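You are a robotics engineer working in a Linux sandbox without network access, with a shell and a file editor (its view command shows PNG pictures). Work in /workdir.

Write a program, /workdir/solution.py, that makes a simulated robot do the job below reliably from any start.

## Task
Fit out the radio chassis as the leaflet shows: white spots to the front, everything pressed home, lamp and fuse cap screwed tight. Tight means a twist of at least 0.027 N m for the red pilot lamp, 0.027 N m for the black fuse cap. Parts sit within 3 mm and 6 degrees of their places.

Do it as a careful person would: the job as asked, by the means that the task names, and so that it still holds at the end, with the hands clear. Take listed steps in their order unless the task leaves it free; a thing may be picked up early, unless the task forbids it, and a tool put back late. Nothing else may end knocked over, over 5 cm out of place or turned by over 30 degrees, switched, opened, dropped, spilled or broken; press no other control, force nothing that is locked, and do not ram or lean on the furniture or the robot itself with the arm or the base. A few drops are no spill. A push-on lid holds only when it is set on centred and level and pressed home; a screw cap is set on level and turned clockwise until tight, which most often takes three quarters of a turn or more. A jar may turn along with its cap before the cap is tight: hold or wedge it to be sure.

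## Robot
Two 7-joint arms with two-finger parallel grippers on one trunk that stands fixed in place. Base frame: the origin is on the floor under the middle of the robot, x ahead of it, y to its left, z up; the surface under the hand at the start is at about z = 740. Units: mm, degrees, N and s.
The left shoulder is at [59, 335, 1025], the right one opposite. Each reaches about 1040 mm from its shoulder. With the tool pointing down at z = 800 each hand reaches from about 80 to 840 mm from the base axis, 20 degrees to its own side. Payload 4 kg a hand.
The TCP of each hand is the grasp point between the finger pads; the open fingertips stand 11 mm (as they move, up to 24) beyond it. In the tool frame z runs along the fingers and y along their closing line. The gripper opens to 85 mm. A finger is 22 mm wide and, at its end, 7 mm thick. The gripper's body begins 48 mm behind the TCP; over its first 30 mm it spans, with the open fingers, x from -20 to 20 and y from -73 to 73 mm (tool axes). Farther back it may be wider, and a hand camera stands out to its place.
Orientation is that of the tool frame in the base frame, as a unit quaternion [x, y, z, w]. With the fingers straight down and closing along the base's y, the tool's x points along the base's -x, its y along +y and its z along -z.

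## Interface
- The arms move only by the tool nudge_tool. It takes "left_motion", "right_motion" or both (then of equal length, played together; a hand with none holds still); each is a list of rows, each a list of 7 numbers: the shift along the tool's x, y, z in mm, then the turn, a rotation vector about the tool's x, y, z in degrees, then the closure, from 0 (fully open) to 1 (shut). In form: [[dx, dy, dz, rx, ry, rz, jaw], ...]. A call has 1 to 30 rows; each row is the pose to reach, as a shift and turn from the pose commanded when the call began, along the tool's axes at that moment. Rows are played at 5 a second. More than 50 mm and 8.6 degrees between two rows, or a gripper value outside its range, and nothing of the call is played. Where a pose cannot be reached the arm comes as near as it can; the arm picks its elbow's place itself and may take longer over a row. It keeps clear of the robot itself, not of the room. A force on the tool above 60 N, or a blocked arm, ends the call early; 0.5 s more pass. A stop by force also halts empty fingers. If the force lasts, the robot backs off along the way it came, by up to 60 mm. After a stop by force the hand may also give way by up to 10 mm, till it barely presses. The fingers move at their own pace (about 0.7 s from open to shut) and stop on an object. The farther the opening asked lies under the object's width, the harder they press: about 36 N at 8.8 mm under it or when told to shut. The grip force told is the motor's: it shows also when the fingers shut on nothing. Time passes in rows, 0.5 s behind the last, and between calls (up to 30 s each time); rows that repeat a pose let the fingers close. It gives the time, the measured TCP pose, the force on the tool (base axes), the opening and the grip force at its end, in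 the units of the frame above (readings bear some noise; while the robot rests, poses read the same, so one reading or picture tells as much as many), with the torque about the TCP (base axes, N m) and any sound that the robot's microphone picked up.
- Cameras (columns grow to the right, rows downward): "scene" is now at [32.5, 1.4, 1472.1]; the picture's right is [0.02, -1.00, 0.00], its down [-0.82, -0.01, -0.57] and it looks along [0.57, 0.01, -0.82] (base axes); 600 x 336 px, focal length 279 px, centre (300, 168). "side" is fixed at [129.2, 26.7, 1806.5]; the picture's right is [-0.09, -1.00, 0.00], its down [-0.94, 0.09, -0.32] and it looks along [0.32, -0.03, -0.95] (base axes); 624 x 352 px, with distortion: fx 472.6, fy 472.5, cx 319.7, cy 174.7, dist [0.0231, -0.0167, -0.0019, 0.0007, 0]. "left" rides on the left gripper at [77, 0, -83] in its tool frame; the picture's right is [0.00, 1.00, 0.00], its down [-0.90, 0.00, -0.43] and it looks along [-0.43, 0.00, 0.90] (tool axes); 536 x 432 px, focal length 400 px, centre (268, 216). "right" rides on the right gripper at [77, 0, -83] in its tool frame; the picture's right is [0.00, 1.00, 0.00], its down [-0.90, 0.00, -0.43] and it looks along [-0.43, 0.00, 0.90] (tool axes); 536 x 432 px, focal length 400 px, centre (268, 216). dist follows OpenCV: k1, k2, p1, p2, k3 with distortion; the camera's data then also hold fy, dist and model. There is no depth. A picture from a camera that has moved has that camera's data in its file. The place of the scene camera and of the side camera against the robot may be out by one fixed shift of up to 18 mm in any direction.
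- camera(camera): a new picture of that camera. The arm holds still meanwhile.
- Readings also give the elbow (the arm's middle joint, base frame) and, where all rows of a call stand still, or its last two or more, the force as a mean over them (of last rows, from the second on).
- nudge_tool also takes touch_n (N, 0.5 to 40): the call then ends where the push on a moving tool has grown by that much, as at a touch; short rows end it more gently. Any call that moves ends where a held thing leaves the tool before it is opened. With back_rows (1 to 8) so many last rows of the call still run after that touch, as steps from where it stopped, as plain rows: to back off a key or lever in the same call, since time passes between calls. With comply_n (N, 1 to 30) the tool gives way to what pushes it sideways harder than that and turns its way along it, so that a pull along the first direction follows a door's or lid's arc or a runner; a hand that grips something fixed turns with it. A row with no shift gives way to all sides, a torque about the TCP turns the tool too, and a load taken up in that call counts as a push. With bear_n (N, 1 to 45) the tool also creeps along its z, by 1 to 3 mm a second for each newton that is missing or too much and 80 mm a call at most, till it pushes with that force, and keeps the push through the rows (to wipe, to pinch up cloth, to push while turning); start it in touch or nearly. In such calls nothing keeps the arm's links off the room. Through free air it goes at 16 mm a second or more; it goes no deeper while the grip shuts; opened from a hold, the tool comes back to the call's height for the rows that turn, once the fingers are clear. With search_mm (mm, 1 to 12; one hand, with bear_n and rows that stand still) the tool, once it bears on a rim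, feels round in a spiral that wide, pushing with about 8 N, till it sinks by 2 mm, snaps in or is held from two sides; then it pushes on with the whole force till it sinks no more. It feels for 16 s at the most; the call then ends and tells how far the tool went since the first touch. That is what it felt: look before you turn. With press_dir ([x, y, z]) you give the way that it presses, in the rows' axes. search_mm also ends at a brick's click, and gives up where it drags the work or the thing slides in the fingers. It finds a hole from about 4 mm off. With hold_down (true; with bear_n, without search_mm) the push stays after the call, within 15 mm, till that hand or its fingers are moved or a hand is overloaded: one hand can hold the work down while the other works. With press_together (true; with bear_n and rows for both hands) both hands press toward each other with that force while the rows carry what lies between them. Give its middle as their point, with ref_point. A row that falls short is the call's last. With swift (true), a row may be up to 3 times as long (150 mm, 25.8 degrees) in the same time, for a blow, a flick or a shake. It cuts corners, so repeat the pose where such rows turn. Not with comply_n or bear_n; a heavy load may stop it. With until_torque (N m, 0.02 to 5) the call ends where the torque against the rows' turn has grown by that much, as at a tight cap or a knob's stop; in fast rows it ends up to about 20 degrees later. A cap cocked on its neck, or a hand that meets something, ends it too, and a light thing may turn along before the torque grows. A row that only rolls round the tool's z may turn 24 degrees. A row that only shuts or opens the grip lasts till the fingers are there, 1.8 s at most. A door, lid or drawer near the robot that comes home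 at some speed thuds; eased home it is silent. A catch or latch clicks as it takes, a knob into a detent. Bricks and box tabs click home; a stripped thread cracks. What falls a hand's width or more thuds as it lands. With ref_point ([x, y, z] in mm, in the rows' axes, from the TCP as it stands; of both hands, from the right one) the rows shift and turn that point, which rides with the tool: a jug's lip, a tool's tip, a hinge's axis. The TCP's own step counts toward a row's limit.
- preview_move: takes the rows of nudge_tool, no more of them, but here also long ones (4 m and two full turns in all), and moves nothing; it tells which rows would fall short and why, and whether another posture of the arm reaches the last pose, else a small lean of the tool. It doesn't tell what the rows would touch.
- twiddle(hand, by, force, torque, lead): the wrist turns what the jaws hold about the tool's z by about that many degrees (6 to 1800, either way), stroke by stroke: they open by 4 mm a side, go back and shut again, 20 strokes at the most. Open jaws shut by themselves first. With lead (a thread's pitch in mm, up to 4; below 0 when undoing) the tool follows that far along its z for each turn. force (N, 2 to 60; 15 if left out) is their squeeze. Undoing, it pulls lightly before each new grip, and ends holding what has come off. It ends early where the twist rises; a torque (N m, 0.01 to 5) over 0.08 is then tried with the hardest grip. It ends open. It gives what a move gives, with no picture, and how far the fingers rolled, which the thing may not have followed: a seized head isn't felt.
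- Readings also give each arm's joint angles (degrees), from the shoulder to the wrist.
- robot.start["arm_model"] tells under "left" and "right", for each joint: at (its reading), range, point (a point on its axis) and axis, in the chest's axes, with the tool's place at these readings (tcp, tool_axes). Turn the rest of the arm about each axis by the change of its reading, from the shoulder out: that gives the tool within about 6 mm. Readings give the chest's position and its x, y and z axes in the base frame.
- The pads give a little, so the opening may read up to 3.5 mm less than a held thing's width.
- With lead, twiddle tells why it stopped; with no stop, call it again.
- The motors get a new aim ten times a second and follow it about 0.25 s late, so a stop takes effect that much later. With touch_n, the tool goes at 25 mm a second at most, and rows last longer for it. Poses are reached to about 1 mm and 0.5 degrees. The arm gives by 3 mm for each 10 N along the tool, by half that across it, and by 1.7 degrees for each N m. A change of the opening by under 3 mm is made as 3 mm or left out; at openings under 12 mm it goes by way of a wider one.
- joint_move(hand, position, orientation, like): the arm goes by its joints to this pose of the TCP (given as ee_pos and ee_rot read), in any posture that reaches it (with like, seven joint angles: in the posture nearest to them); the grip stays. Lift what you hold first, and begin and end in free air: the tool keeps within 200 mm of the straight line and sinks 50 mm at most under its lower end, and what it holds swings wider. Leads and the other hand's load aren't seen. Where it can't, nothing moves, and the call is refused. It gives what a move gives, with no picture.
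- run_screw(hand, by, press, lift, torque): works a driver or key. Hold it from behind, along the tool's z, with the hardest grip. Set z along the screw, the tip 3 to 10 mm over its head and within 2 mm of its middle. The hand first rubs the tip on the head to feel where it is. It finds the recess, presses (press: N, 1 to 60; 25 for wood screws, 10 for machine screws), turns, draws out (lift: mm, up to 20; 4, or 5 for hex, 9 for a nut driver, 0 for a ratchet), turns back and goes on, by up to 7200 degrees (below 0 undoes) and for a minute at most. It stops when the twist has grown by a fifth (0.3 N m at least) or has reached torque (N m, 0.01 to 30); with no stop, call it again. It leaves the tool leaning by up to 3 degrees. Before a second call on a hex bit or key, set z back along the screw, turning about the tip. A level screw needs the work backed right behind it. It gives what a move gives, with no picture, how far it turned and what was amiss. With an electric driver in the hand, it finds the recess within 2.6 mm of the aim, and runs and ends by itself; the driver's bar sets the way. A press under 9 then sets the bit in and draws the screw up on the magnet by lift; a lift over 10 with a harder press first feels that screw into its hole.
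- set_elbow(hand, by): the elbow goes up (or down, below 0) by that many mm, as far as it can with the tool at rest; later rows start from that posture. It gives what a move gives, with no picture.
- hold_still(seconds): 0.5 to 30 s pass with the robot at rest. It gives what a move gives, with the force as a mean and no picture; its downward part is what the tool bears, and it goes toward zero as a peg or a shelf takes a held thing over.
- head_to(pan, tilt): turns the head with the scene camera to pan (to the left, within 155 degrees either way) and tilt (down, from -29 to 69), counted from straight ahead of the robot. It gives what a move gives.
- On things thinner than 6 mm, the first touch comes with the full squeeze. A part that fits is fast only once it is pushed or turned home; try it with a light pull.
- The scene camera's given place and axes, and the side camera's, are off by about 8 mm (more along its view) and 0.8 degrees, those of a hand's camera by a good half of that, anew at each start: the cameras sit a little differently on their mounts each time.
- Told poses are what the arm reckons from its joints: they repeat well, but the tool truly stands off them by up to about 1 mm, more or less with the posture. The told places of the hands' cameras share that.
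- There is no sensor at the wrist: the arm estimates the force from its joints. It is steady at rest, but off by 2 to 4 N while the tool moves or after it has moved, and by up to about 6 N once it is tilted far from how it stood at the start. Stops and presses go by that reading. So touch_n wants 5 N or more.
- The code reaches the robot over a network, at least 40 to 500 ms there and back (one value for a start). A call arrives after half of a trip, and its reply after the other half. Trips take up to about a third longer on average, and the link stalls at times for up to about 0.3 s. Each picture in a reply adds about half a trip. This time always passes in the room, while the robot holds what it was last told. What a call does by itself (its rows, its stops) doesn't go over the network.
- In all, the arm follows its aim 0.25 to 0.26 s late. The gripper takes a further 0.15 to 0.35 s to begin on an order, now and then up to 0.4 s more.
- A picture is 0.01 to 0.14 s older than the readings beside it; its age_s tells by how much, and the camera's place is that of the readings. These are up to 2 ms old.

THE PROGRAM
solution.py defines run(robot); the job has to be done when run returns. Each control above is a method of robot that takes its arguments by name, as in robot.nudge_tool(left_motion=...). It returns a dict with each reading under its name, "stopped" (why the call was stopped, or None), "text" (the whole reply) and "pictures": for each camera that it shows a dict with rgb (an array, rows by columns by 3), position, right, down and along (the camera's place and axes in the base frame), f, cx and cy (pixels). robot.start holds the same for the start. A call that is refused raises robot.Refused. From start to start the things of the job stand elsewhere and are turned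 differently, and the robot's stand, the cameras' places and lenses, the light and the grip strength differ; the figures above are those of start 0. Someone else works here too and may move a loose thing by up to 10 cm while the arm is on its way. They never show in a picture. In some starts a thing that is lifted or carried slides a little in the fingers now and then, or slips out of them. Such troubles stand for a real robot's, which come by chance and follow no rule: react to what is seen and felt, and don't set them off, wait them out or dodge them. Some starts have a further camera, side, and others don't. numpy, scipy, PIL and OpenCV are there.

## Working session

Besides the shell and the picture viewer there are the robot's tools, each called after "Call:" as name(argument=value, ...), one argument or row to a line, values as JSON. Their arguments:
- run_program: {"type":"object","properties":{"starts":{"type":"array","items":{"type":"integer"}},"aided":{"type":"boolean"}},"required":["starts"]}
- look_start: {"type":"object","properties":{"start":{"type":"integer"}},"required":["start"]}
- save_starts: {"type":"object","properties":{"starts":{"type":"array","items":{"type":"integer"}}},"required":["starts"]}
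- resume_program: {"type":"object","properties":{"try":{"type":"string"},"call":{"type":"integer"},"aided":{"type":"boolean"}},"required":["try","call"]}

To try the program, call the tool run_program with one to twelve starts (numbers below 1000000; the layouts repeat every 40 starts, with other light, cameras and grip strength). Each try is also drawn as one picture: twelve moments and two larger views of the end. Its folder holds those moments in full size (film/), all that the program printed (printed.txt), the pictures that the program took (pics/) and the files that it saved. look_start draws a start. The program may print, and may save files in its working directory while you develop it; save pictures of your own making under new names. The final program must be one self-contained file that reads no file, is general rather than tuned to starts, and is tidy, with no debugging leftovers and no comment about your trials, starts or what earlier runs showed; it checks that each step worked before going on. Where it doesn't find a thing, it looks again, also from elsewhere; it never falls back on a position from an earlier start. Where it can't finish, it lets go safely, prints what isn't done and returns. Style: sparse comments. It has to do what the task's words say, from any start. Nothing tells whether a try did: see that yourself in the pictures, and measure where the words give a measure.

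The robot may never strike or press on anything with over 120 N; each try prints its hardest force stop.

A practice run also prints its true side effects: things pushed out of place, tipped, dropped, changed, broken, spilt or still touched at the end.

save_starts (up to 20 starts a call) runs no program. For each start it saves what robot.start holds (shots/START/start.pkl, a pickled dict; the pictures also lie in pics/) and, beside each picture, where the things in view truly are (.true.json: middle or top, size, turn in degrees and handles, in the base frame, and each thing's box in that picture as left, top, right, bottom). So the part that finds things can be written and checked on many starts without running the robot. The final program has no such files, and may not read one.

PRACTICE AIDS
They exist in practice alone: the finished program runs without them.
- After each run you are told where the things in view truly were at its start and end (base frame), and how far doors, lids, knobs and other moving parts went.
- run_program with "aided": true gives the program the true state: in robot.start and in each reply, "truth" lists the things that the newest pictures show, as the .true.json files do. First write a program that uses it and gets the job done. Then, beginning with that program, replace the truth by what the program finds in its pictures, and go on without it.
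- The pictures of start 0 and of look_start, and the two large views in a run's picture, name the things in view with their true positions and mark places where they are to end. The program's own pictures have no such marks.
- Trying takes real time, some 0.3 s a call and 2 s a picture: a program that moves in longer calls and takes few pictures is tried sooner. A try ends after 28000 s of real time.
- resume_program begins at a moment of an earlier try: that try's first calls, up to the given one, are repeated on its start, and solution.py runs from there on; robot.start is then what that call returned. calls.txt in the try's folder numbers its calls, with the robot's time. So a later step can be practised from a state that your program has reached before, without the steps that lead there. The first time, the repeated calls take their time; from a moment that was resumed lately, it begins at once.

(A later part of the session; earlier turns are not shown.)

```bash
cd /workdir && wc -l src/*.py && cat src/a_model.py src/b_arm.py
```

```text
  418 src/a_model.py
  170 src/b_arm.py
  247 src/c_view.py
  118 src/d_find.py
  178 src/e_bench.py
  190 src/f_plan.py
  236 src/g_scout.py
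  261 src/h_fit.py
 1818 total
"""Fits out the valve radio chassis in the order of its leaflet.

Lengths are in mm and angles in degrees; poses are 4 x 4 matrices in the base frame.
"""
import itertools
from collections import namedtuple
from contextlib import suppress
from functools import cached_property, lru_cache

import cv2
import numpy as np
from scipy.optimize import least_squares
from scipy.spatial.transform import Rotation

TABLE = 740.0
UP = np.array([0.0, 0.0, 1.0])


class Trouble(Exception):
    """A step did not work out."""


# ---------------------------------------------------------------- geometry

def unit(v):
    v = np.asarray(v, float)
    return v / (np.linalg.norm(v, axis=-1, keepdims=True) + 1e-12)


def wrap(angle, period=360):
    return (angle + period / 2) % period - period / 2


def bearing(v):
    return np.degrees(np.arctan2(v[1], v[0]))


def shift(x=0.0, y=0.0, z=0.0):
    pose = np.eye(4)
    pose[:3, 3] = x, y, z
    return pose


def about(i, j, angle):
    pose = np.eye(4)
    pose[i, i] = pose[j, j] = np.cos(np.radians(angle))
    pose[j, i] = np.sin(np.radians(angle))
    pose[i, j] = -pose[j, i]
    return pose


def rx(angle):
    return about(1, 2, angle)


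def ry(angle):
    return about(2, 0, angle)


def rz(angle):
    return about(0, 1, angle)


def turned(vector):
    pose = np.eye(4)
    pose[:3, :3] = cv2.Rodrigues(np.radians(vector, dtype=float))[0]
    return pose


def nudged(x):
    return shift(*x[:3]) @ rx(x[3]) @ ry(x[4]) @ rz(x[5])


def inverse(pose):
    out = np.eye(4)
    out[:3, :3] = pose[:3, :3].T
    out[:3, 3] = -pose[:3, 3] @ pose[:3, :3]
    return out


def to_world(pose, points):
    return np.asarray(points) @ pose[:3, :3].T + pose[:3, 3]


def to_local(pose, points):
    return (np.asarray(points) - pose[:3, 3]) @ pose[:3, :3]


def lean(pose):
    """Angle between a pose's z axis and straight up."""
    return np.degrees(np.arccos(np.clip(pose[2, 2], -1, 1)))


def box_distance(points, low, high):
    d = np.maximum(np.asarray(low) - points, points - np.asarray(high))
    return np.linalg.norm(np.maximum(d, 0), axis=-1) + np.minimum(d.max(-1), 0)


def circle(x, y, z, radius, count=24):
    """Points and tangents of a level circle."""
    a = np.arange(count) * 2 * np.pi / count
    return (np.c_[x + radius * np.cos(a), y + radius * np.sin(a), z + 0 * a],
            np.c_[-np.sin(a), np.cos(a), 0 * a])


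# ---------------------------------------------------------------- the things of the job

class Shape:
    """A part's body, from a profile of (height, radius, material of the band above).

    z runs from the foot (the pin ends) to the top, and the white spot faces -y. grips are the
    heights at which it can be taken, the best first. stem is the radius that the pins or the
    thread take up. With a depth, the cross-section is a rectangle whose half width is the radius.
    """

    def __init__(self, profile, grips, stem=0.0, depth=None):
        self.grips, self.stem, self.depth = grips, stem, depth
        self.z, self.r = np.array([p[:2] for p in profile], float).T
        self.base, self.height, self.radius = self.z[0], self.z[-1], self.r.max()
        self.middle = (self.base + self.height) / 2
        levels, materials = [profile[0][:2]], []
        for (z0, r0, material), (z1, r1, _) in zip(profile, profile[1:]):
            steps = int(np.ceil(np.hypot(z1 - z0, r1 - r0) / 4.5))
            levels += list(np.linspace((z0, r0), (z1, r1), steps + 1)[1:])
            materials += [material] * steps
        section = circle(0, 0, 0, 1, 32)[0]
        if depth:
            side = np.array([(1, y, 0) for y in (-1, -0.77, -0.5, -0.25, 0, 0.25, 0.5, 0.77)])
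            section = np.concatenate([to_world(rz(90 * i), side) for i in range(4)]) * [1, depth / self.radius, 0]
        mesh = np.array([section * max(r, 0.01) + UP * z for z, r in levels])
        beside = np.roll(mesh, -1, 1)
        cross = np.cross(beside[1:] - mesh[:-1], mesh[1:] - beside[:-1]) / 2
        self.mesh, self.materials = mesh, np.repeat(np.array(materials)[:, None], 32, 1)
        self.centres = (mesh[:-1] + mesh[1:] + beside[:-1] + beside[1:]) / 4
        self.normals, self.areas = unit(cross), np.linalg.norm(cross, axis=-1)
        if depth:
            self.materials[abs(self.centres[..., 0]) > 0.77 * self.radius] = profile[0][2]
        pins = section * [stem, 2 if depth else stem, 0]
        self.hull = np.r_[mesh[:, ::2].reshape(-1, 3), pins[::4]]
        self.pins = np.concatenate([0.7 * pins[::4] + UP * z for z in (2, 5, 8)]) if stem else np.zeros((0, 3))

    @cached_property
    def rests(self):
        """Ways to rest on a level at the origin, as (manner, poses, heights at which its colour may be centred)."""
        ways = [("level", rx(0)), ("level", rx(90)), ("leaning", rx(35)), ("leaning", rx(70)), ("leaning", rx(110))]
        ways += [("level", rx(180))] * int(self.height < 80) + [("sunk", rx(0))] * bool(self.stem)
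        ways += [("level", rx(90) @ rz(90))] * bool(self.depth)
        rests = []
        for manner, turn in ways:
            pose, upright = turn @ shift(z=-self.middle), abs(turn[2, 2]) > 0.99
            heights = to_world(pose, self.mesh if manner == "sunk" else self.hull)[..., 2]
            spins = range(0, 360, 24) if not upright else range(0, 180, 15) if self.depth else [0]
            slides = [0] if upright else np.array([-0.3, 0, 0.3]) * (self.height - self.base)
            poses = [shift(z=-heights.min()) @ rz(spin) @ shift(y=slide) @ pose for spin in spins for slide in slides]
            rests.append((manner, np.array(poses), [-heights.min(), np.ptp(heights)][:1 + upright]))
        return rests

    def radius_at(self, z):
        return np.interp(z, self.z[1:-1], self.r[1:-1])

    def distance(self, points):
        z = points[..., 2]
        if self.depth:
            side = np.maximum(abs(points[..., 0]) - self.radius, abs(points[..., 1]) - self.depth)
            stem = np.maximum(abs(points[..., 0]) - self.stem, abs(points[..., 1]) - 2)
        else:
            rho = np.hypot(points[..., 0], points[..., 1])
            side, stem = rho - self.radius_at(z), rho - self.stem
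        body = np.maximum(side, np.maximum(self.base - z, z - self.height))
        return np.minimum(body, np.maximum(stem, np.maximum(-z, z - self.base))) if self.stem else body

    def edges(self, eye):
        """The outline, creases and colour borders that the eye sees.

        Returns points, tangents that run anticlockwise round the face beside them, and its material.
        """
        front = ((eye - self.centres) * self.normals).sum(-1) > 0
        beside = np.roll(self.mesh, -1, 1)
        corners = self.mesh[:-1], beside[:-1], beside[1:], self.mesh[1:], self.mesh[:-1]
        found = []
        for k, (by, axis) in enumerate(((1, 0), (-1, 1), (-1, 0), (1, 1))):
            crease = (self.normals * np.roll(self.normals, by, axis)).sum(-1) < 0.6
            border = self.materials != np.roll(self.materials, by, axis)
            chosen = front & (~np.roll(front, by, axis) | (by > 0) & (crease | border))
            chosen &= np.linalg.norm(corners[k + 1] - corners[k], axis=-1) > 0.3
            inner = np.roll(front, by, axis) & ~border
            found.append((corners[k][chosen], corners[k + 1][chosen], np.where(inner, "", self.materials)[chosen]))
        a, b, materials = map(np.concatenate, zip(*found))
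        points = (a + b) / 2
        rays = points[:, None] + unit(eye - points)[:, None] * np.arange(8, 70, 8)[:, None]
        free = self.distance(rays).min(1) > -0.3
        return points[free], unit(b - a)[free], materials[free]


def valve_shape(material, bulb):
    base = [(13, 0, "black"), (13, 14.5, "black"), (33, 14.5, "black"), (33, 13.8, material)]
    return Shape(base + [(z, r, material) for z, r in bulb], (bulb[1][0] + 2, 26), stem=10)


def coil_shape(material, winding):
    return Shape([(13, 0, material), (13, 14, material), (31, 14, "copper"), (31 + winding, 14, material),
                  (64, 14, material), (64, 0, None)], (48, 58, 34, 20), stem=9.5)


def knob_shape(material, radius):
    return Shape([(0, 0, material), (0, radius, material), (13, radius - 0.8, material),
                  (17, radius - 1.8, material), (18, radius / 2, material), (18, 0, None)], (13,))


SLIM_BULB = [(42, 14.5), (64, 16.5), (70, 16.2), (78, 12.2), (86, 11.3), (91, 8.8), (94, 4.8), (95, 0)]
GREY_BULB = [(42, 15), (68, 19), (76, 18.6), (86, 14), (94, 13.2), (100, 10.2), (104, 5), (105, 0)]
CLEAR_BULB = [(42, 15), (71, 20), (79, 19.6), (90, 14.8), (100, 13.8), (107, 10.6), (111, 5.4), (112, 0)]
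LAMP = Shape([(10, 0, "red"), (10, 8, "red"), (23, 8, "red"), (28, 6, "red"), (30.5, 2.8, "red"),
              (31, 0, None)], (23,), stem=4.8)
FUSE_CAP = Shape([(10, 0, "black"), (10, 9.4, "black"), (26, 9.2, "black"), (26, 0, None)], (23,), stem=4.8)
CAPACITOR = Shape([(13, 0, "orange"), (13, 15, "orange"), (72.5, 15, "orange"), (73, 12.7, "metal"),
                   (73, 0, None)], (54, 66, 38, 22), stem=9.5)
CRYSTAL = Shape([(11, 0, "black"), (11, 12, "black"), (15.5, 12, "metal"), (36.5, 12, "black"),
                 (41, 12, "black"), (41, 0, None)], (30, 38, 20), stem=7.5, depth=10)
CAN = Shape([(0, 0, "mirror"), (0, 23.5, "mirror"), (61, 23.5, "metal"), (64, 20.5, "metal"),
             (64, 0, None)], (46, 58, 30))

# The chroma of a material in shade and in gloss, and its spread in hue and in brightness.
MATERIALS = {
    "baize": ((-0.18, -0.20, 3.1), (-0.16, -0.15, 4.5), 0.035, 0.30),
    "wood": ((0.19, -0.37, 4.0), (0.13, -0.28, 5.1), 0.028, 0.25),
    "enamel": ((-0.11, 0.02, 3.8), (-0.07, 0.04, 4.7), 0.028, 0.30),
    "paper": ((0.03, -0.09, 4.6), (0.03, -0.09, 5.3), 0.05, 0.25),
    "black": ((0.08, -0.16, 3.0), (0.06, -0.06, 3.8), 0.07, 0.25),
    "grey": ((0.04, -0.09, 4.2), (0.01, -0.03, 4.75), 0.03, 0.20),
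    "metal": ((0.04, -0.08, 4.6), (0.00, -0.01, 5.6), 0.04, 0.25),
    "cream": ((0.10, -0.29, 4.95), (0.07, -0.22, 5.35), 0.02, 0.15),
    "brown": ((0.38, -0.32, 3.7), (0.24, -0.13, 4.4), 0.06, 0.30),
    "gold": ((0.27, -0.78, 4.2), (0.21, -0.54, 4.65), 0.045, 0.30),
    "yellow": ((0.23, -1.45, 4.4), (0.18, -0.85, 4.7), 0.07, 0.35),
    "copper": ((0.68, -0.90, 3.8), (0.44, -0.50, 4.5), 0.10, 0.50),
    "orange": ((0.66, -1.10, 4.15), (0.48, -0.52, 4.45), 0.08, 0.35),
    "red": ((1.25, -0.25, 4.0), (0.70, -0.10, 4.4), 0.11, 0.45),
    "green": ((-0.75, -0.52, 4.1), (-0.40, -0.35, 4.5), 0.07, 0.40),
    "blue": ((-0.45, 0.55, 4.2), (-0.22, 0.28, 4.5), 0.07, 0.45),
}


class Part:
    """kind: screw, push (no pins) or plug. socket: its place on the chassis.

    entry and home are the heights of its foot over the chassis top when it rests on the
    mouth of its socket and when it is home. period: the turn after which it looks the same.
    """

    def __init__(self, name, shape, colour, kind, socket, entry=0.0, home=None, period=0):
        self.name, self.shape, self.colour, self.kind = name, shape, colour, kind
        self.socket, self.entry, self.period = socket, entry, period
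        self.home = -shape.base if home is None else home
        self.pose = None
        self.spot_known = period != 360
        self.sure = self.fitted = False

    @property
    def centre(self):
        return to_world(self.pose, UP * self.shape.middle)

    def is_seen_at(self, pose):
        """Takes a pose from the pictures; a round part keeps its supposed turn about its axis."""
        if self.pose is not None and not self.shape.depth:
            pose = pose @ rz(bearing(self.pose[:3, 0] @ pose[:3, :3]))
            self.spot_known &= self.period != 360 or np.linalg.norm((pose - self.pose)[:3, 2:] * [40, 1]) < 8
        self.pose, self.sure = pose, True

    def distance(self, points):
        return self.shape.distance(to_local(self.pose, points))

    def hides(self, points, eye):
        toward = unit(eye - points)
        along = ((self.centre - points) * toward).sum(-1, keepdims=True)
        near = np.linalg.norm(points + along * toward - self.centre, axis=-1) < self.shape.height / 2 + 12
        steps = np.maximum(along[near] + np.linspace(-0.6, 0.6, 31) * (self.shape.height + 10), 1.5)
        hidden = np.zeros(near.shape, bool)
        hidden[near] = (self.distance(points[near][:, None] + toward[near][:, None] * steps[..., None]) < 0.5).any(-1)
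        return hidden

    def bounds(self):
        ends = to_world(self.pose, [0 * UP, self.shape.height * UP])
        return ends.min(0) - self.shape.radius, ends.max(0) + self.shape.radius


def leaflet_steps():
    def plug(name, shape, colour, socket):
        return Part(name, shape, colour, "plug", socket, period=360)

    small_knob = knob_shape("brown", 13)
    return [
        [Part("pilot lamp", LAMP, "red", "screw", (56, -68), 11, 2),
         Part("fuse cap", FUSE_CAP, "black", "screw", (138, -12), 11, 2)],
        [Part("tuning knob", knob_shape("cream", 19), "cream", "push", (-122, -68), 16, 4),
         Part("volume knob", small_knob, "brown", "push", (-60, -68), 16, 4),
         Part("tone knob", small_knob, "brown", "push", (-4, -68), 16, 4)],
        [plug("capacitor", CAPACITOR, "orange", (88, -6)),
         Part("crystal", CRYSTAL, "black", "plug", (118, -66), period=180)],
        [plug("blue coil", coil_shape("blue", 8), "blue", (22, 0)),
         plug("yellow coil", coil_shape("yellow", 14), "yellow", (-50, 0)),
         plug("green coil", coil_shape("green", 20), "green", (-122, 0))],
        [Part(f"can over the {colour} coil", CAN, "metal", "push", (x, 0), 8, 0)
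         for colour, x in (("green", -122), ("yellow", -50), ("blue", 22))],
        [plug("clear valve", valve_shape("glass", CLEAR_BULB), "black", (55, 66)),
         plug("grey valve", valve_shape("grey", GREY_BULB), "grey", (-6, 66)),
         plug("gold valve", valve_shape("gold", SLIM_BULB), "gold", (-67, 66)),
         plug("red valve", valve_shape("red", SLIM_BULB), "red", (-128, 66))],
    ]


class Blocks:
    """A solid made of boxes, each given by its lowest and highest corner."""

    def __init__(self, boxes, pose=None):
        self.boxes, self.pose = np.array(boxes, float), pose
        self.corners = np.array([list(itertools.product(*box.T)) for box in self.boxes])

    def distance(self, points):
        local = to_local(self.pose, points)
        return np.min([box_distance(local, *box) for box in self.boxes], 0)

    def bounds(self):
        corners = to_world(self.pose, self.corners)
        return corners.min((0, 1)), corners.max((0, 1))

    def hides(self, points, eye, margin=-0.3):
        start = to_local(self.pose, eye)
        ray = np.moveaxis(to_local(self.pose, points) - start + 1e-9, -1, 0)
        hidden = np.zeros(points.shape[:-1], bool)
        for low, high in self.boxes + [[-margin], [margin]] - start:
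            enter, leave = 0.0, 1.0
            for k in range(3):
                a, b = low[k] / ray[k], high[k] / ray[k]
                enter, leave = np.maximum(enter, np.minimum(a, b)), np.minimum(leave, np.maximum(a, b))
            hidden |= enter < leave
        return hidden


class Board(Blocks):
    """A box on the table, posed by the middle of its top. discs: (x, y, radius, colour) on it."""

    def __init__(self, name, half, height, colour, discs=(), blocks=()):
        super().__init__([((-half[0], -half[1], -height), (half[0], half[1], 0)), *blocks])
        self.name, self.half, self.top = name, np.array(half, float), TABLE + height
        self.colour, self.discs = colour, discs

    def covers(self, points, margin=0.0):
        return (abs(to_local(self.pose, points)[..., :2]) < self.half + margin).all(-1)

    def edges(self):
        curves = [circle(x, y, 0, r) for x, y, r, _ in self.discs]
        corners = np.array([(1, 1, 0), (-1, 1, 0), (-1, -1, 0), (1, -1, 0)]) * [*self.half, 0]
        for a, b in zip(corners, np.roll(corners, 1, 0)):
            curves.append((np.linspace(a, b, 22)[1:-1], np.tile(unit(b - a), (20, 1))))
        points, tangents = map(np.concatenate, zip(*curves))
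        return points, tangents, np.full(len(points), "")


RINGS = [(-128, 66, (135, 42, 38)), (-67, 66, (150, 115, 56)), (-6, 66, (112, 110, 108)),
         (55, 66, (170, 168, 158)), (88, -6, (170, 88, 40))]
RACK_HOLES = [(x, y, 10.3) for y in (0, 90) for x in (-90, -30, 30, 90)] + [(30, -90, 8.2)]
LEAFLET_CORNER = np.array([211, 147, 267])
WOOD, BAKELITE, BAIZE = (160, 130, 90), (80, 56, 46), (62, 82, 64)


def make_boards():
    discs = [(x, y, 21.9, colour) for x, y, colour in RINGS] + [(118, -66, 15, (62, 50, 46))]
    discs += [(x, y, 12.7, BAKELITE) for x, y, _ in RINGS] + [(x, 0, 12.7, BAKELITE) for x in (-122, -50, 22)]
    posts = [(x, -68, 4, 16) for x in (-122, -60, -4)] + [(56, -68, 8.5, 11), (138, -12, 8.5, 11)]
    fittings = [((95, 30, 0), (155, 100, 52))] + [((x - r, y - r, 0), (x + r, y + r, h)) for x, y, r, h in posts]
    return (Board("chassis", (159.5, 99.5), 54, (90, 97, 100), discs, fittings),
            Board("rack", (125, 135), 19, WOOD, [(*hole, (50, 40, 26)) for hole in RACK_HOLES]),
            Board("tray", (125, 135), 19, WOOD))


def make_leaflet():
    """The leaflet's stand, posed by the middle of the sheet's lower edge."""
    half, depth, height = LEAFLET_CORNER
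    return Blocks([((-half - 6, depth * i / 8 - 3, 0), (half + 6, depth + 45, height * (i + 1) / 8 + 4))
                   for i in range(8)])


# ---------------------------------------------------------------- the hand

def tip_length(opening):
    """How far the fingertips stand beyond the TCP."""
    return 24.3 - 57 * (1 - np.sqrt(1 - (opening / 114 - 0.1045) ** 2))


def finger_boxes(opening):
    h, e, wide = opening / 2, tip_length(opening), 61 + 0.15 * opening
    one = [(11, h, h + 7, e - 38, e), (8, h + 7, h + 13.5, e - 40, e - 6), (14, h - 1, h + 16, e - 58, e - 38),
           (14, h + 16, h + 32, e - 60, e - 43), (19, 0.6 * h, (h + 38 + wide) / 2, e - 76, e - 58),
           (20, 20, wide, -95, e - 76)]
    return [box for x, y0, y1, z0, z1 in one
            for box in (((-x, y0, z0), (x, y1, z1)), ((-x, -y1, z0), (x, -y0, z1)))]


CAMERA = (77, 0, -83)
HAND_BOXES = [((-20, -30, -100), (20, 30, -48)), ((-57, -17, -119), (-30, 17, -81)),
              ((62, -22, -116), (100, 22, -80)), ((35, -46, -173), (81, 46, -139))]


def box_points(low, high, spacing):
    axes = [np.linspace(a, b, int(np.ceil((b - a) / spacing)) + 1) for a, b in zip(low, high)]
    points = np.stack(np.meshgrid(*axes), -1).reshape(-1, 3)
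    return points[box_distance(points, low, high) > -1e-6]


@lru_cache(maxsize=None)
def hand_points(opening):
    """Points on the hand and wrist in the tool frame, and the room that each should have."""
    fingers = finger_boxes(opening)
    tips = np.concatenate([box_points(*box, 7.5) for box in fingers[:4]])
    links = np.concatenate([box_points(*box, 14) for box in fingers[4:] + HAND_BOXES])
    wrist = np.concatenate([circle(0, 0, z, 39 if z > -200 else 48, 14)[0] for z in range(-100, -370, -24)])
    return np.r_[tips, links, wrist], np.repeat([0.0, 2.5, 10.0], [len(tips), len(links), len(wrist)])


# ---------------------------------------------------------------- the arms

def tilt_and_spin(pose):
    """A tool's lean from straight down, as a level rotation vector, and its turn about the vertical."""
    axis = np.cross(pose[:3, 2], UP)
    tilt = unit(axis) * (180 - lean(pose))
    return np.r_[tilt[:2], bearing((turned(-tilt) @ pose)[:3, 0])]


def zyz_angles(pose):
    return np.array([bearing(pose[:, 2]), lean(pose), bearing(pose[2, :2] * [-1, 1])])


def tool_pose(position, angles):
    return shift(*position) @ turned([angles[0], angles[1], 0]) @ rz(angles[2]) @ rx(180)


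def between(start, goal, step=40.0, turn=0.0):
    """Poses a row apart along a straight line; the spin goes the way that is nearest to turn."""
    first, move = tilt_and_spin(start), goal[:3, 3] - start[:3, 3]
    change = tilt_and_spin(goal) - first
    change[2] = turn + wrap(change[2] - turn)
    count = max(np.linalg.norm(move) / step, (np.linalg.norm(change) + 0.4 * np.linalg.norm(change[:2])) / 8.3)
    shares = np.linspace(0, 1, int(np.ceil(count - 1e-4)) + 1)[1:]
    return [tool_pose(start[:3, 3] + share * move, first + share * change) for share in shares]


class Arm:
    def __init__(self, robot, side):
        self.robot, self.side, self.sign = robot, side, 1 if side == "left" else -1
        self.reply = robot.start
        model = robot.start["arm_model"][side]
        joints = np.array(model["point"]) + robot.start["chest position"]
        self.shoulder = joints[1]
        self.upper, self.fore = np.linalg.norm(joints[3] - joints[1]), np.linalg.norm(joints[5] - joints[3])
        self.hand = np.linalg.norm(np.subtract(model["tcp"], model["point"][5]))
        self.flange = np.eye(4)
        self.flange[:3, :3] = self.forward(model["at"])[:3, :3].T @ np.transpose(model["tool_axes"])
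        self.aim = self.pose
        self.jaw = 0.0
        self.sounds = ""
        self.load = self.grasp = None
        self.mount_error = np.zeros(6)
        self.gain = np.ones(3)

    @property
    def pose(self):
        pose = shift(*self.reply[self.side + "_ee_pos"])
        pose[:3, :3] = Rotation.from_quat(self.reply[self.side + "_ee_rot"]).as_matrix()
        return pose

    @property
    def joints(self):
        return np.array(self.reply[self.side + "_joint angles"])

    @property
    def opening(self):
        return self.reply[self.side + "_grip_width"]

    @property
    def force(self):
        return np.array(self.reply[self.side + "_force"])

    def forward(self, q):
        s = self.sign
        elbow = shift(*self.shoulder) @ rz(-s * q[0]) @ ry(q[1]) @ rz(s * q[2]) @ shift(z=self.upper)
        wrist = elbow @ ry(q[3]) @ shift(z=self.fore)
        return wrist @ rz(s * q[4]) @ ry(q[5]) @ rz(s * q[6]) @ shift(z=self.hand) @ self.flange

    def slack(self, pose):
        """How much farther the wrist could be from the shoulder."""
        return self.upper + self.fore - 10 - np.linalg.norm(to_world(pose, -self.hand * UP) - self.shoulder)

    def posture(self, pose):
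        """Joint angles for a pose, with the elbow up and room left in every joint, or None."""
        span = to_world(pose, -self.hand * UP) - self.shoulder
        d, a, b, s = np.linalg.norm(span), self.upper, self.fore, self.sign
        if self.slack(pose) < 0 or d < 275 or span[0] < 60:
            return None
        bend = np.degrees(np.arccos((d * d - a * a - b * b) / (2 * a * b)))
        pitch = np.degrees(np.arccos(span[2] / d) - np.arccos((d * d + a * a - b * b) / (2 * a * d)))
        for swivel in (0, -12, 12, -25, 25) if pitch > 12 else (0,):
            upper = turned(unit(span) * s * swivel) @ rz(bearing(span)) @ ry(pitch)
            q = zyz_angles(upper) * [-s, 1, s] if swivel else [-s * bearing(span), pitch, 0.0]
            w = zyz_angles((upper @ ry(bend)).T @ pose @ self.flange.T) * [s, 1, s]
            if abs(w[0]) < 150 and 14 < w[1] < 111 and abs(w[2]) < 164:
                return np.r_[q, bend, w]
        return None

    def effort(self, pose):
        return abs(self.posture(pose)[6] - self.joints[6])

    def call(self, tool, **arguments):
        try:
            self.reply = getattr(self.robot, tool)(**arguments)
        except self.robot.Refused as refusal:
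            raise Trouble(f"{tool} was refused: {refusal}") from None
        self.sounds += " " + str(self.reply.get("heard", ""))
        if self.load:
            self.load.pose = self.pose @ inverse(self.grasp)
            if self.opening < 9:
                self.load.sure, self.load, self.aim = False, None, self.pose
                raise Trouble("it slipped out of the fingers")
        return self.reply["stopped"]

    def play(self, poses, **options):
        """Runs through the poses; returns why it stopped early, or None."""
        for first in range(0, len(poses), 21):
            steps = inverse(self.aim) @ np.array(poses[first:first + 21])
            turns = Rotation.from_matrix(steps[:, :3, :3]).as_rotvec(degrees=True)
            rows = np.c_[steps[:, :3, 3], turns, [self.jaw] * len(steps)].round(4).tolist()
            stopped = self.call("nudge_tool", **{self.side + "_motion": rows}, **options)
            self.aim = self.pose if stopped or "bear_n" in options else poses[first + len(rows) - 1]
            if stopped:
                return stopped
        return None

    def line(self, goal, step=35.0, **options):
        return self.play(between(self.aim, goal, step), **options)

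    def trim(self, goal):
        """Takes out what the tool stands off a goal that it was sent to."""
        miss = (goal - self.pose)[:3, 3]
        if np.linalg.norm(miss[:2]) > 0.35:
            self.play([shift(*miss) @ self.aim])

    def push(self, depth, force):
        return self.line(shift(z=-depth) @ self.aim, 1.5, touch_n=force)

    def ease(self):
        """Takes the push off a tool that is held back."""
        if np.linalg.norm((self.aim - self.pose)[:3, 3]) > 2.5:
            self.line(self.pose)

    def feel_round(self, radius, force):
        self.play([self.aim] * 2, bear_n=force, search_mm=radius, press_dir=(-self.aim[2, :3]).tolist())

    def set_opening(self, opening):
        jaw = float(np.clip(1 - opening / 85, 0, 1))
        if jaw != self.jaw or abs(self.opening - opening) > 3:
            self.jaw = jaw
            self.play([self.aim])

    def route(self, goal, height):
        """Poses that lead up to the height, across and down to the goal, within the joints' ranges."""
        joints = np.linspace(self.joints, self.posture(goal), 16)
        turn = wrap(np.diff([tilt_and_spin(self.forward(q))[2] for q in joints])).sum()
        above = [shift(z=max(height - pose[2, 3], 0)) @ pose for pose in (self.aim, goal)]
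        poses = between(self.aim, above[0]) + between(*above, turn=turn) + between(above[1], goal)
        for i, pose in enumerate(poses):
            inward = unit((self.shoulder - to_world(pose, -self.hand * UP))[:2])
            poses[i] = shift(*inward * max(-1.2 * self.slack(pose), 0)) @ pose
        return poses

    def swing(self, pose):
        stopped = self.call("joint_move", hand=self.side, like=self.posture(pose).tolist(),
                            position=pose[:3, 3].tolist(),
                            orientation=Rotation.from_matrix(pose[:3, :3]).as_quat().tolist())
        self.aim = self.pose if stopped else pose
        return stopped

    def is_at(self, pose):
        miss = inverse(pose) @ self.pose
        return np.linalg.norm(miss[:3, 3]) < 4 and np.trace(miss[:3, :3]) > 2.998

    def is_twisted(self):
        """Whether the upper arm has wound so far round that straight moves would run into its limits."""
        return self.joints[1] < -10 or abs(self.joints[2]) > 80
```

```bash
cd /workdir && cat src/c_view.py src/d_find.py
```

```text
# ---------------------------------------------------------------- pictures

class View:
    """A picture with the place of its camera."""

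    def __init__(self, picture, mount_error=np.zeros(6), gain=np.ones(3), fingers=None):
        self.f, self.c = picture["f"], np.array([picture["cx"], picture["cy"]]) - 0.5
        self.raw = np.asarray(picture["rgb"], np.float32)
        if picture.get("dist") is not None:
            lens, ideal = (np.array([[self.f, 0, self.c[0]], [0, fy, self.c[1]], [0, 0, 1]])
                           for fy in (picture["fy"], self.f))
            self.raw = cv2.undistort(self.raw, lens, np.asarray(picture["dist"], float), None, ideal)
        self.size = np.array(self.raw.shape[1::-1])
        self.told = shift(*picture["position"])
        self.told[:3, :3] = np.transpose([picture["right"], picture["down"], picture["along"]])
        self.fingers = fingers
        self.correct(mount_error, gain)

    def correct(self, mount_error, gain):
        self.pose = self.told @ nudged(mount_error)
        self.eye = self.pose[:3, 3]
        self.rgb = self.raw * np.float32(gain)
        self.smooth = cv2.GaussianBlur(self.rgb, (0, 0), 0.7)
        self.chroma, self.maps = chroma(self.smooth), {}

    def project(self, points, pose=None):
        local = to_local(self.pose if pose is None else pose, points)
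        return local[..., :2] / np.maximum(local[..., 2:], 1) * self.f + self.c

    def on_level(self, pixels, z):
        flat = (np.asarray(pixels, float) - self.c) / self.f
        ray = flat @ self.pose[:3, :2].T + self.pose[:3, 2]
        return self.eye + ray * (z - self.eye[2]) / np.minimum(ray[..., 2:], -1e-3)

    @staticmethod
    def sample(image, pixels):
        """image at an array of pixels with two leading dimensions."""
        return cv2.remap(image, pixels.astype(np.float32), None, cv2.INTER_LINEAR, borderMode=cv2.BORDER_REPLICATE)

    def sees(self, points, solids=()):
        pixels = self.project(points)
        seen = ((pixels > 2) & (pixels < self.size - 3)).all(-1)
        if self.fingers:
            seen[seen] = ~self.fingers.hides(points[seen], self.eye, 0.8)
        for solid in solids:
            seen[seen] = ~solid.hides(points[seen], self.eye)
        return seen

    def likeness(self, material):
        if material not in self.maps:
            shade, gloss, hue, brightness = map(np.float32, MATERIALS[material])
            spread = np.array([hue, hue, brightness])
            offset, run = (self.chroma - shade) / spread, (gloss - shade) / spread
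            offset -= np.clip(offset @ run / (run @ run), 0, 1)[..., None] * run
            self.maps[material] = 1 / (1 + ((offset * offset) @ np.ones(3, np.float32) / 5) ** 2)
        return self.maps[material]

    def evidence(self, material):
        """Per pixel, from 1 where it shows the material to -1 where it shows bare furniture."""
        ground = np.max([self.likeness(m) for m in ("baize", "wood", "enamel")], 0)
        if material == "pins":
            glint = cv2.morphologyEx(np.log(self.smooth.min(-1) + 15), cv2.MORPH_TOPHAT, np.ones((9, 9)))
            return cv2.blur(cv2.dilate(np.clip(glint * 3 - 0.5, -0.3, 1), np.ones((5, 5))), (5, 5))
        if material == "mirror":
            return 0.5 - 0.3 * ground
        if material == "glass":
            return (0.9 - ground * 1.2) * (np.linalg.norm(self.chroma[..., :2], axis=-1) < 0.42)
        return self.likeness(material) - ground

    def paint(self, image, points, value, rim=3):
        """Fills the outline of a convex body."""
        points = points[to_local(self.pose, points)[:, 2] > 10]
        if len(points) > 2:
            outline = cv2.convexHull(self.project(points).round().astype(np.int32))
            cv2.polylines(cv2.fillConvexPoly(image, outline, value), [outline], True, value, rim)


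def level_grid(pose, half, cell):
    """Points of a level grid round a pose; rows run along its y, columns along its x."""
    x, y = np.meshgrid(*(np.arange(-int(h / cell), int(h / cell) + 1) * cell for h in half))
    return to_world(pose, np.stack([x, y, 0 * x], -1))


def chroma(rgb):
    """Red and blue against green, and brightness, all as logarithms."""
    log = np.log(np.maximum(rgb, 0) + 6)
    return np.stack([log[..., 0] - log[..., 1], log[..., 2] - log[..., 1], log.mean(-1)], -1).astype(np.float32)


def plan_photo(views, grid, solids=()):
    """The mean chroma that the views show at a grid of points; nan where none sees."""
    total, weight = 0.0, 0.0
    for view in views:
        seen = view.sees(grid, solids)[..., None]
        total, weight = total + seen * view.sample(view.chroma, view.project(grid)), weight + seen
    return np.float32(np.where(weight > 0, total / np.maximum(weight, 1), np.nan))


def match_board(board, views, centre, reach, yaws, cell, solids=()):
    """The pose within reach of centre at which a drawing of the board fits best, and the fit."""
    plan = level_grid(np.eye(4), board.half + 14, cell)[..., :2]
    inside = (abs(plan) < board.half).all(-1)
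    drawing = np.where(inside[..., None], board.colour, BAIZE).astype(np.float32)
    for x, y, radius, colour in board.discs:
        drawing[np.linalg.norm(plan - [x, y], axis=-1) < radius] = colour
    weights = np.float32([1, 1, 0.4])
    drawing = chroma(cv2.GaussianBlur(drawing, (0, 0), 0.8)) * weights
    origin = shift(centre[0], centre[1], board.top)
    grid = level_grid(origin, [np.hypot(*board.half + 14) + reach] * 2, cell)
    photo = plan_photo(views, grid, solids) * weights
    photo = np.where(np.isnan(photo), drawing.mean((0, 1)), photo)
    best = (None, -1.0)
    for yaw in yaws:
        cells = level_grid(rz(yaw), board.half + 14 + reach, cell)[..., :2] / cell + len(grid) // 2
        scores = cv2.matchTemplate(View.sample(photo, cells), drawing, cv2.TM_CCOEFF_NORMED)
        x, y = np.meshgrid(*((np.arange(n) - (n - 1) / 2) * cell for n in scores.shape[::-1]))
        i = np.where(np.hypot(x, y) <= reach, scores, -1).argmax()
        if scores.flat[i] > best[1]:
            best = origin @ rz(yaw) @ shift(x.flat[i], y.flat[i]), float(scores.flat[i])
    return best


def find_leaflet(views, chassis):
    """The pose behind the chassis at which there is paper inside the sheet's rim and none outside."""
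    run = np.linspace(0.05, 0.95, 12)
    rim = np.array([point for t in run for point in ((1, t, 1, 0), (-1, t, -1, 0), (2 * t - 1, 1, 0, 1),
                                                     (2 * t - 1, 0, 0, -1))])
    points, outward = rim[:, [0, 1, 1]] * LEAFLET_CORNER, unit(rim[:, [2, 3, 3]] * LEAFLET_CORNER)
    pose = shift(chassis.pose[0, 3] + 180, chassis.pose[1, 3], TABLE) @ rz(-90)
    for step, count, margin in ((14, 12, 12), (4, 5, 5), (1.5, 3, 3)):
        cells = np.arange(-count, count + 1) * step
        poses = np.array([pose @ shift(x, y) @ rz(turn) for x in cells for y in cells for turn in cells[::2] / 5])
        score = 0.0
        for view in views:
            inner, outer = ((points + side * outward) @ poses[:, :3, :3].transpose(0, 2, 1) + poses[:, None, :3, 3]
                            for side in (-margin, margin))
            paper = [view.sample(view.likeness("paper"), view.project(side)) for side in (inner, outer)]
            score += ((paper[0] - paper[1]) * view.sees(inner, [chassis]) * view.sees(outer, [chassis])).sum(1)
        pose = poses[score.argmax()]
    return pose


def find_edges(view, pixels, normals, materials, reach):
    """Offsets along the normals to the likeliest edges, and how distinct these are."""
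    steps = np.arange(-reach - 1.5, reach + 1.6, 0.5)
    lines = pixels[:, None] + normals[:, None] * steps[:, None]
    sideways = normals[:, None, ::-1] * [1, -1]
    colours = sum(view.sample(view.smooth, lines + k * sideways) for k in (-1.2, 0, 1.2)) / 3
    change = np.linalg.norm(colours[:, 2:] - colours[:, :-2], axis=-1)
    inner = change[:, 1:-1]
    contrast = inner / np.sqrt(colours[:, 2:-2].mean(-1) + 20)
    peak = (inner >= change[:, :-2]) & (inner > change[:, 2:])
    merit = peak * np.sqrt(contrast) * np.exp(-0.5 * (steps[2:-2] / reach) ** 2)
    for material in set(materials) & set(MATERIALS):
        own = view.sample(view.likeness(material), lines[materials == material])
        own = np.pad(own, ((0, 0), (3, 3)), "edge")
        merit[materials == material] *= 1 + 0.7 * (own[:, :-10] - own[:, 10:])
    row, i = np.arange(len(pixels)), merit.argmax(1)
    before, at, after = change[row, i], change[row, i + 1], change[row, i + 2]
    offset = steps[2:-2][i] + 0.25 * np.clip((after - before) / (2 * at - before - after + 1e-6), -1, 1)
    return offset, np.clip(contrast[row, i] * peak[row, i] / 0.6 - 0.35, 0, 1)


def fit_edges(views, outline, draw, spread, reaches=(5, 4, 3, 2, 1.5)):
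    """Moves a model till its edges lie on those of the pictures.

    outline(view, x) gives the model's visible edges, as Shape.edges does, and
    draw(view, x, points) their pixels, for the unknowns x, which are near 0 within spread.
    Returns x, the share of edge points that found an edge, and how many there were.
    """
    spread = np.asarray(spread, float)
    x, support, count = np.zeros(len(spread)), 0.0, 0
    for reach in reaches:
        slopes, offsets, weights = [], [], []
        for view in views:
            points, tangents, materials = outline(view, x)
            if len(points) == 0:
                continue
            pixels = draw(view, x, points)
            normals = unit(draw(view, x, points + 0.3 * tangents) - pixels)[:, ::-1] * [-1, 1]
            offset, weight = find_edges(view, pixels, normals, materials, reach)
            slopes.append(np.transpose([((draw(view, x + 0.01 * d, points) - pixels) * normals).sum(1) / 0.01
                                        for d in np.eye(len(x))]))
            offsets.append(offset)
            weights.append(weight)
        if not slopes:
            return x, 0.0, 0
        slope, offset, weight = map(np.concatenate, (slopes, offsets, weights))
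        step = np.zeros(len(x))
        for scale in (0.7 * reach, 0.45 * reach, 0.3 * reach, 0.3 * reach):
            w = weight / (1 + ((offset - slope @ step) / max(scale, 0.6)) ** 2) ** 2 / 2
            step = np.linalg.solve(slope.T * w @ slope + np.diag(spread ** -2), slope.T * w @ offset - x / spread ** 2)
        x = x + step
        support, count = float(np.mean(weight * (abs(offset - slope @ step) < 0.9))), len(offset)
    return x, support, count


def board_outline(board, view, pose, solids):
    edges = board.edges()
    seen = view.sees(to_world(pose, edges[0]), solids)
    return [column[seen] for column in edges]


def refine_board(board, pose, views, solids=(), spread=(5, 5, 2)):
    def moved(x):
        return pose @ shift(x[0], x[1]) @ rz(x[2])

    outlines = {view: board_outline(board, view, pose, solids) for view in views}
    x, support, count = fit_edges(views, lambda view, x: outlines[view],
                                  lambda view, x, points: view.project(to_world(moved(x), points)), spread)
    return moved(x), support, count


def calibrate_camera(chassis, views):
    """From views at several wrist turns: the error of the camera's mount and the chassis pose."""
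    rough = {}
    for view in views:
        yaw = bearing(chassis.pose[:3, 0])
        pose, _ = match_board(chassis, [view], chassis.pose[:3, 3], 24, yaw + np.arange(-2, 2.1), 2)
        points = board_outline(chassis, view, pose, [chassis])[0]
        x, support, _ = fit_edges([view], lambda v, x: board_outline(chassis, v, pose, [chassis]),
                                  lambda v, x, p: v.project(to_world(pose @ nudged(x), p)),
                                  (6, 6, 10, 0.6, 0.6, 2), (12, 10, 8, 6, 4, 3, 2, 1.5))
        if support > 0.45:
            rough[view] = points, view.project(to_world(pose @ nudged(x), points))
    if len(rough) < 3:
        return np.zeros(6), chassis.pose, np.inf

    def chassis_pose(x):
        return chassis.pose @ shift(x[6], x[7]) @ rz(x[8])

    def misses(x):
        seen = [view.project(to_world(chassis_pose(x), points), view.told @ nudged(x)) - pixels
                for view, (points, pixels) in rough.items()]
        return np.r_[np.concatenate(seen).ravel(), x[:6] / [3, 3, 6, 0.25, 0.25, 0.25]]

    solution = least_squares(misses, np.zeros(9), loss="soft_l1")
    return solution.x[:6], chassis_pose(solution.x), float(np.sqrt(np.mean(solution.fun ** 2)))


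def colour_gain(chassis, views):
    """The factors that give the chassis its known colour."""
    grid = level_grid(chassis.pose, chassis.half - 5, 6)
    colours = [view.sample(view.raw, view.project(grid))[view.sees(grid, [chassis])] for view in views]
    return chassis.colour / np.median(np.concatenate(colours), 0)


# ---------------------------------------------------------------- recognising parts

class Matcher:
    """Rates poses of one shape by how well its colours fit the views.

    masks are 0 on the pixels that belong to other things; solids may stand before the shape.
    """

    def __init__(self, shape, views, masks, solids):
        self.shape, self.views, self.masks, self.solids = shape, views, masks, solids
        self.points = np.float32(np.r_[shape.centres[:, ::2].reshape(-1, 3), shape.pins])
        self.normals = np.float32(np.r_[shape.normals[:, ::2].reshape(-1, 3), 0 * shape.pins])
        self.areas = np.float32(np.r_[2 * shape.areas[:, ::2].ravel(), [0.8 * shape.stem] * len(shape.pins)])
        self.is_pin = ~self.normals.any(1)
        materials = [*shape.materials[:, ::2].ravel(), *["pins"] * len(shape.pins)]
        self.materials, self.layer = np.unique(materials, return_inverse=True)
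        self.beyond = np.float32(4 + 4 * (np.arange(len(self.points)) % 3))
        self.layers = {}

    def rate(self, poses, manner):
        """The share of the shape that is seen as it should be, less what goes on beyond its outline."""
        fit, seen = np.zeros(len(poses)), np.zeros(len(poses))
        centres = poses[:, :3, 3] + self.shape.middle * poses[:, :3, 2]
        for view, mask in zip(self.views, self.masks):
            chosen = view.sees(centres + 5 * UP, self.solids)
            if not chosen.any():
                continue
            if view not in self.layers:
                self.layers[view] = np.array([view.evidence(m) * mask for m in self.materials])
            local = np.float32(inverse(view.pose) @ poses[chosen]).transpose(0, 2, 1)
            points, normals = self.points @ local[:, :3, :3] + local[:, None, 3, :3], self.normals @ local[:, :3, :3]
            facing = -np.einsum("hnk,hnk->hn", normals, points) / np.linalg.norm(local[:, None, 3, :3], axis=-1)
            rim = (abs(facing) < 0.2) & ~self.is_pin
            points += normals * (rim * self.beyond)[..., None]
            column, row = (np.clip(points[..., k] / points[..., 2] * view.f + view.c[k] + 0.5, 0, view.size[k] - 1)
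                           .astype(int) for k in (0, 1))
            value = self.layers[view][self.layer, row, column]
            shown = np.where(self.is_pin, manner != "sunk", facing * (facing >= 0.2))
            fit[chosen] += (shown * value - 0.8 * rim * np.maximum(value - 0.3, 0)) @ self.areas
            seen[chosen] += (shown * (0.3 + 0.7 * mask[row, column])) @ self.areas
        return fit / (seen + 0.06 * self.areas.sum())

    def improve(self, pose, manner, frame=np.eye(4)):
        """Climbs to the best pose nearby."""
        spread = {"sunk": (2, 2, 0, 0, 0, 6), "level": (5, 5, 0, 0, 0, 12), "leaning": (4, 4, 4, 11, 11, 9),
                  "held": (4, 0, 6, 0, 6, 0)}[manner]
        chance = np.random.default_rng(0)
        middle = frame.copy()
        middle[:3, 3] = to_world(pose, self.shape.middle * UP)
        x, spread = np.zeros(6), np.array(spread, float)
        for _ in range(7):
            tries = x + spread * np.r_[np.zeros((1, 6)), chance.normal(size=(9 * np.count_nonzero(spread), 6))]
            moves = np.tile(np.eye(4), (len(tries), 1, 1))
            moves[:, :3, 3], moves[:, :3, :3] = tries[:, :3], Rotation.from_rotvec(tries[:, 3:], True).as_matrix()
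            poses = middle @ moves @ inverse(middle) @ pose
            rating = self.rate(poses, manner)
            order = np.argsort(-rating)
            x, spread = tries[order[:4]].mean(0), spread * 0.68
        return poses[order[0]], rating[order[0]]


def refine_part(shape, pose, views, solids, spread, frame=np.eye(4), reaches=(6, 4, 3, 2, 1.5)):
    """Fits a part's edges; spread gives its freedom along and about the axes of the frame."""
    pivot = frame.copy()
    pivot[:3, 3] = to_world(pose, shape.middle * UP)
    rest = inverse(pivot) @ pose

    def moved(x):
        return pivot @ nudged(x) @ rest

    def outline(view, x):
        edges = shape.edges(to_local(moved(x), view.eye))
        seen = view.sees(to_world(moved(x), edges[0]), solids)
        return [column[seen] for column in edges]

    x, support, count = fit_edges(views, outline, lambda view, x, points: view.project(to_world(moved(x), points)),
                                  spread, reaches)
    fitted = moved(x)
    if not shape.depth:
        fitted = fitted @ rz(bearing(pose[:3, 0] @ fitted[:3, :3]))
    return fitted, support if count > 15 else 0.0


SPOT_TURNS = np.arange(0, 360, 1.5)


def find_spot(part, pose, view, solids, within=180):
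    """The turn about the part's axis that brings the pose in line with the white spot, or None."""
    sites = [(np.array([0, -part.shape.radius_at(22.5), 22.5]), 5 * UP, np.array([0, -1, 0]))]
    if "copper" in part.shape.materials:
        sites.append((np.array([0, -8.5, part.shape.height]), np.array([0, 3.5, 0]), UP))
    poses = np.array([pose @ rz(turn) for turn in SPOT_TURNS])
    across = np.array([2.5, 0, 0])
    steps = (-0.55, 0, 0.55)
    patches = [[(a, b) for b in steps] for a in (*steps, -1.9, 1.9)] + [[(a, b) for a in steps] for b in (-1.5, 1.5)]
    whiteness = np.log(view.smooth.min(-1) + 12)
    contrasts, weights = [], []
    for centre, along, normal in sites:
        local = centre + np.reshape(patches, (-1, 2)) @ [across, along]
        points = local @ poses[:, :3, :3].transpose(0, 2, 1) + poses[:, None, :3, 3]
        pixels = view.project(points)
        values = view.sample(whiteness, pixels).reshape(len(poses), -1, 3).mean(-1)
        facing = (unit(view.eye - points[:, 4]) * (poses[:, :3, :3] @ normal)).sum(-1)
        width = 5 * facing * view.f / np.linalg.norm(view.eye - points[:, 4], axis=-1)
        rays = to_local(pose, points[:, 4, None] + unit(view.eye - points[:, 4, None]) * np.arange(12, 70, 8)[:, None])
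        free = view.sees(points[:, [1, 7]], solids).all(-1) & (part.shape.distance(rays).min(1) > 1)
        contrasts.append(values[:, :3].mean(1) - (values[:, 3:5].max(1) + values[:, 5:].mean(1)) / 2)
        weights.append(free * np.clip((width - 1.5) / 2.5, 0, 1))
    weight = np.sum(weights, 0)
    contrast = np.sum(np.multiply(contrasts, weights), 0) / (weight + 1e-6)
    score = contrast * np.minimum(1.5 * weight, 1) * (abs(wrap(SPOT_TURNS)) <= within)
    if score.max() < 0.25:
        return None
    offsets = wrap(SPOT_TURNS - SPOT_TURNS[score.argmax()])
    peak = np.maximum(contrast - 0.6 * contrast[score.argmax()], 0) * (abs(offsets) < 25)
    return wrap(SPOT_TURNS[score.argmax()] + offsets @ peak / peak.sum())
```

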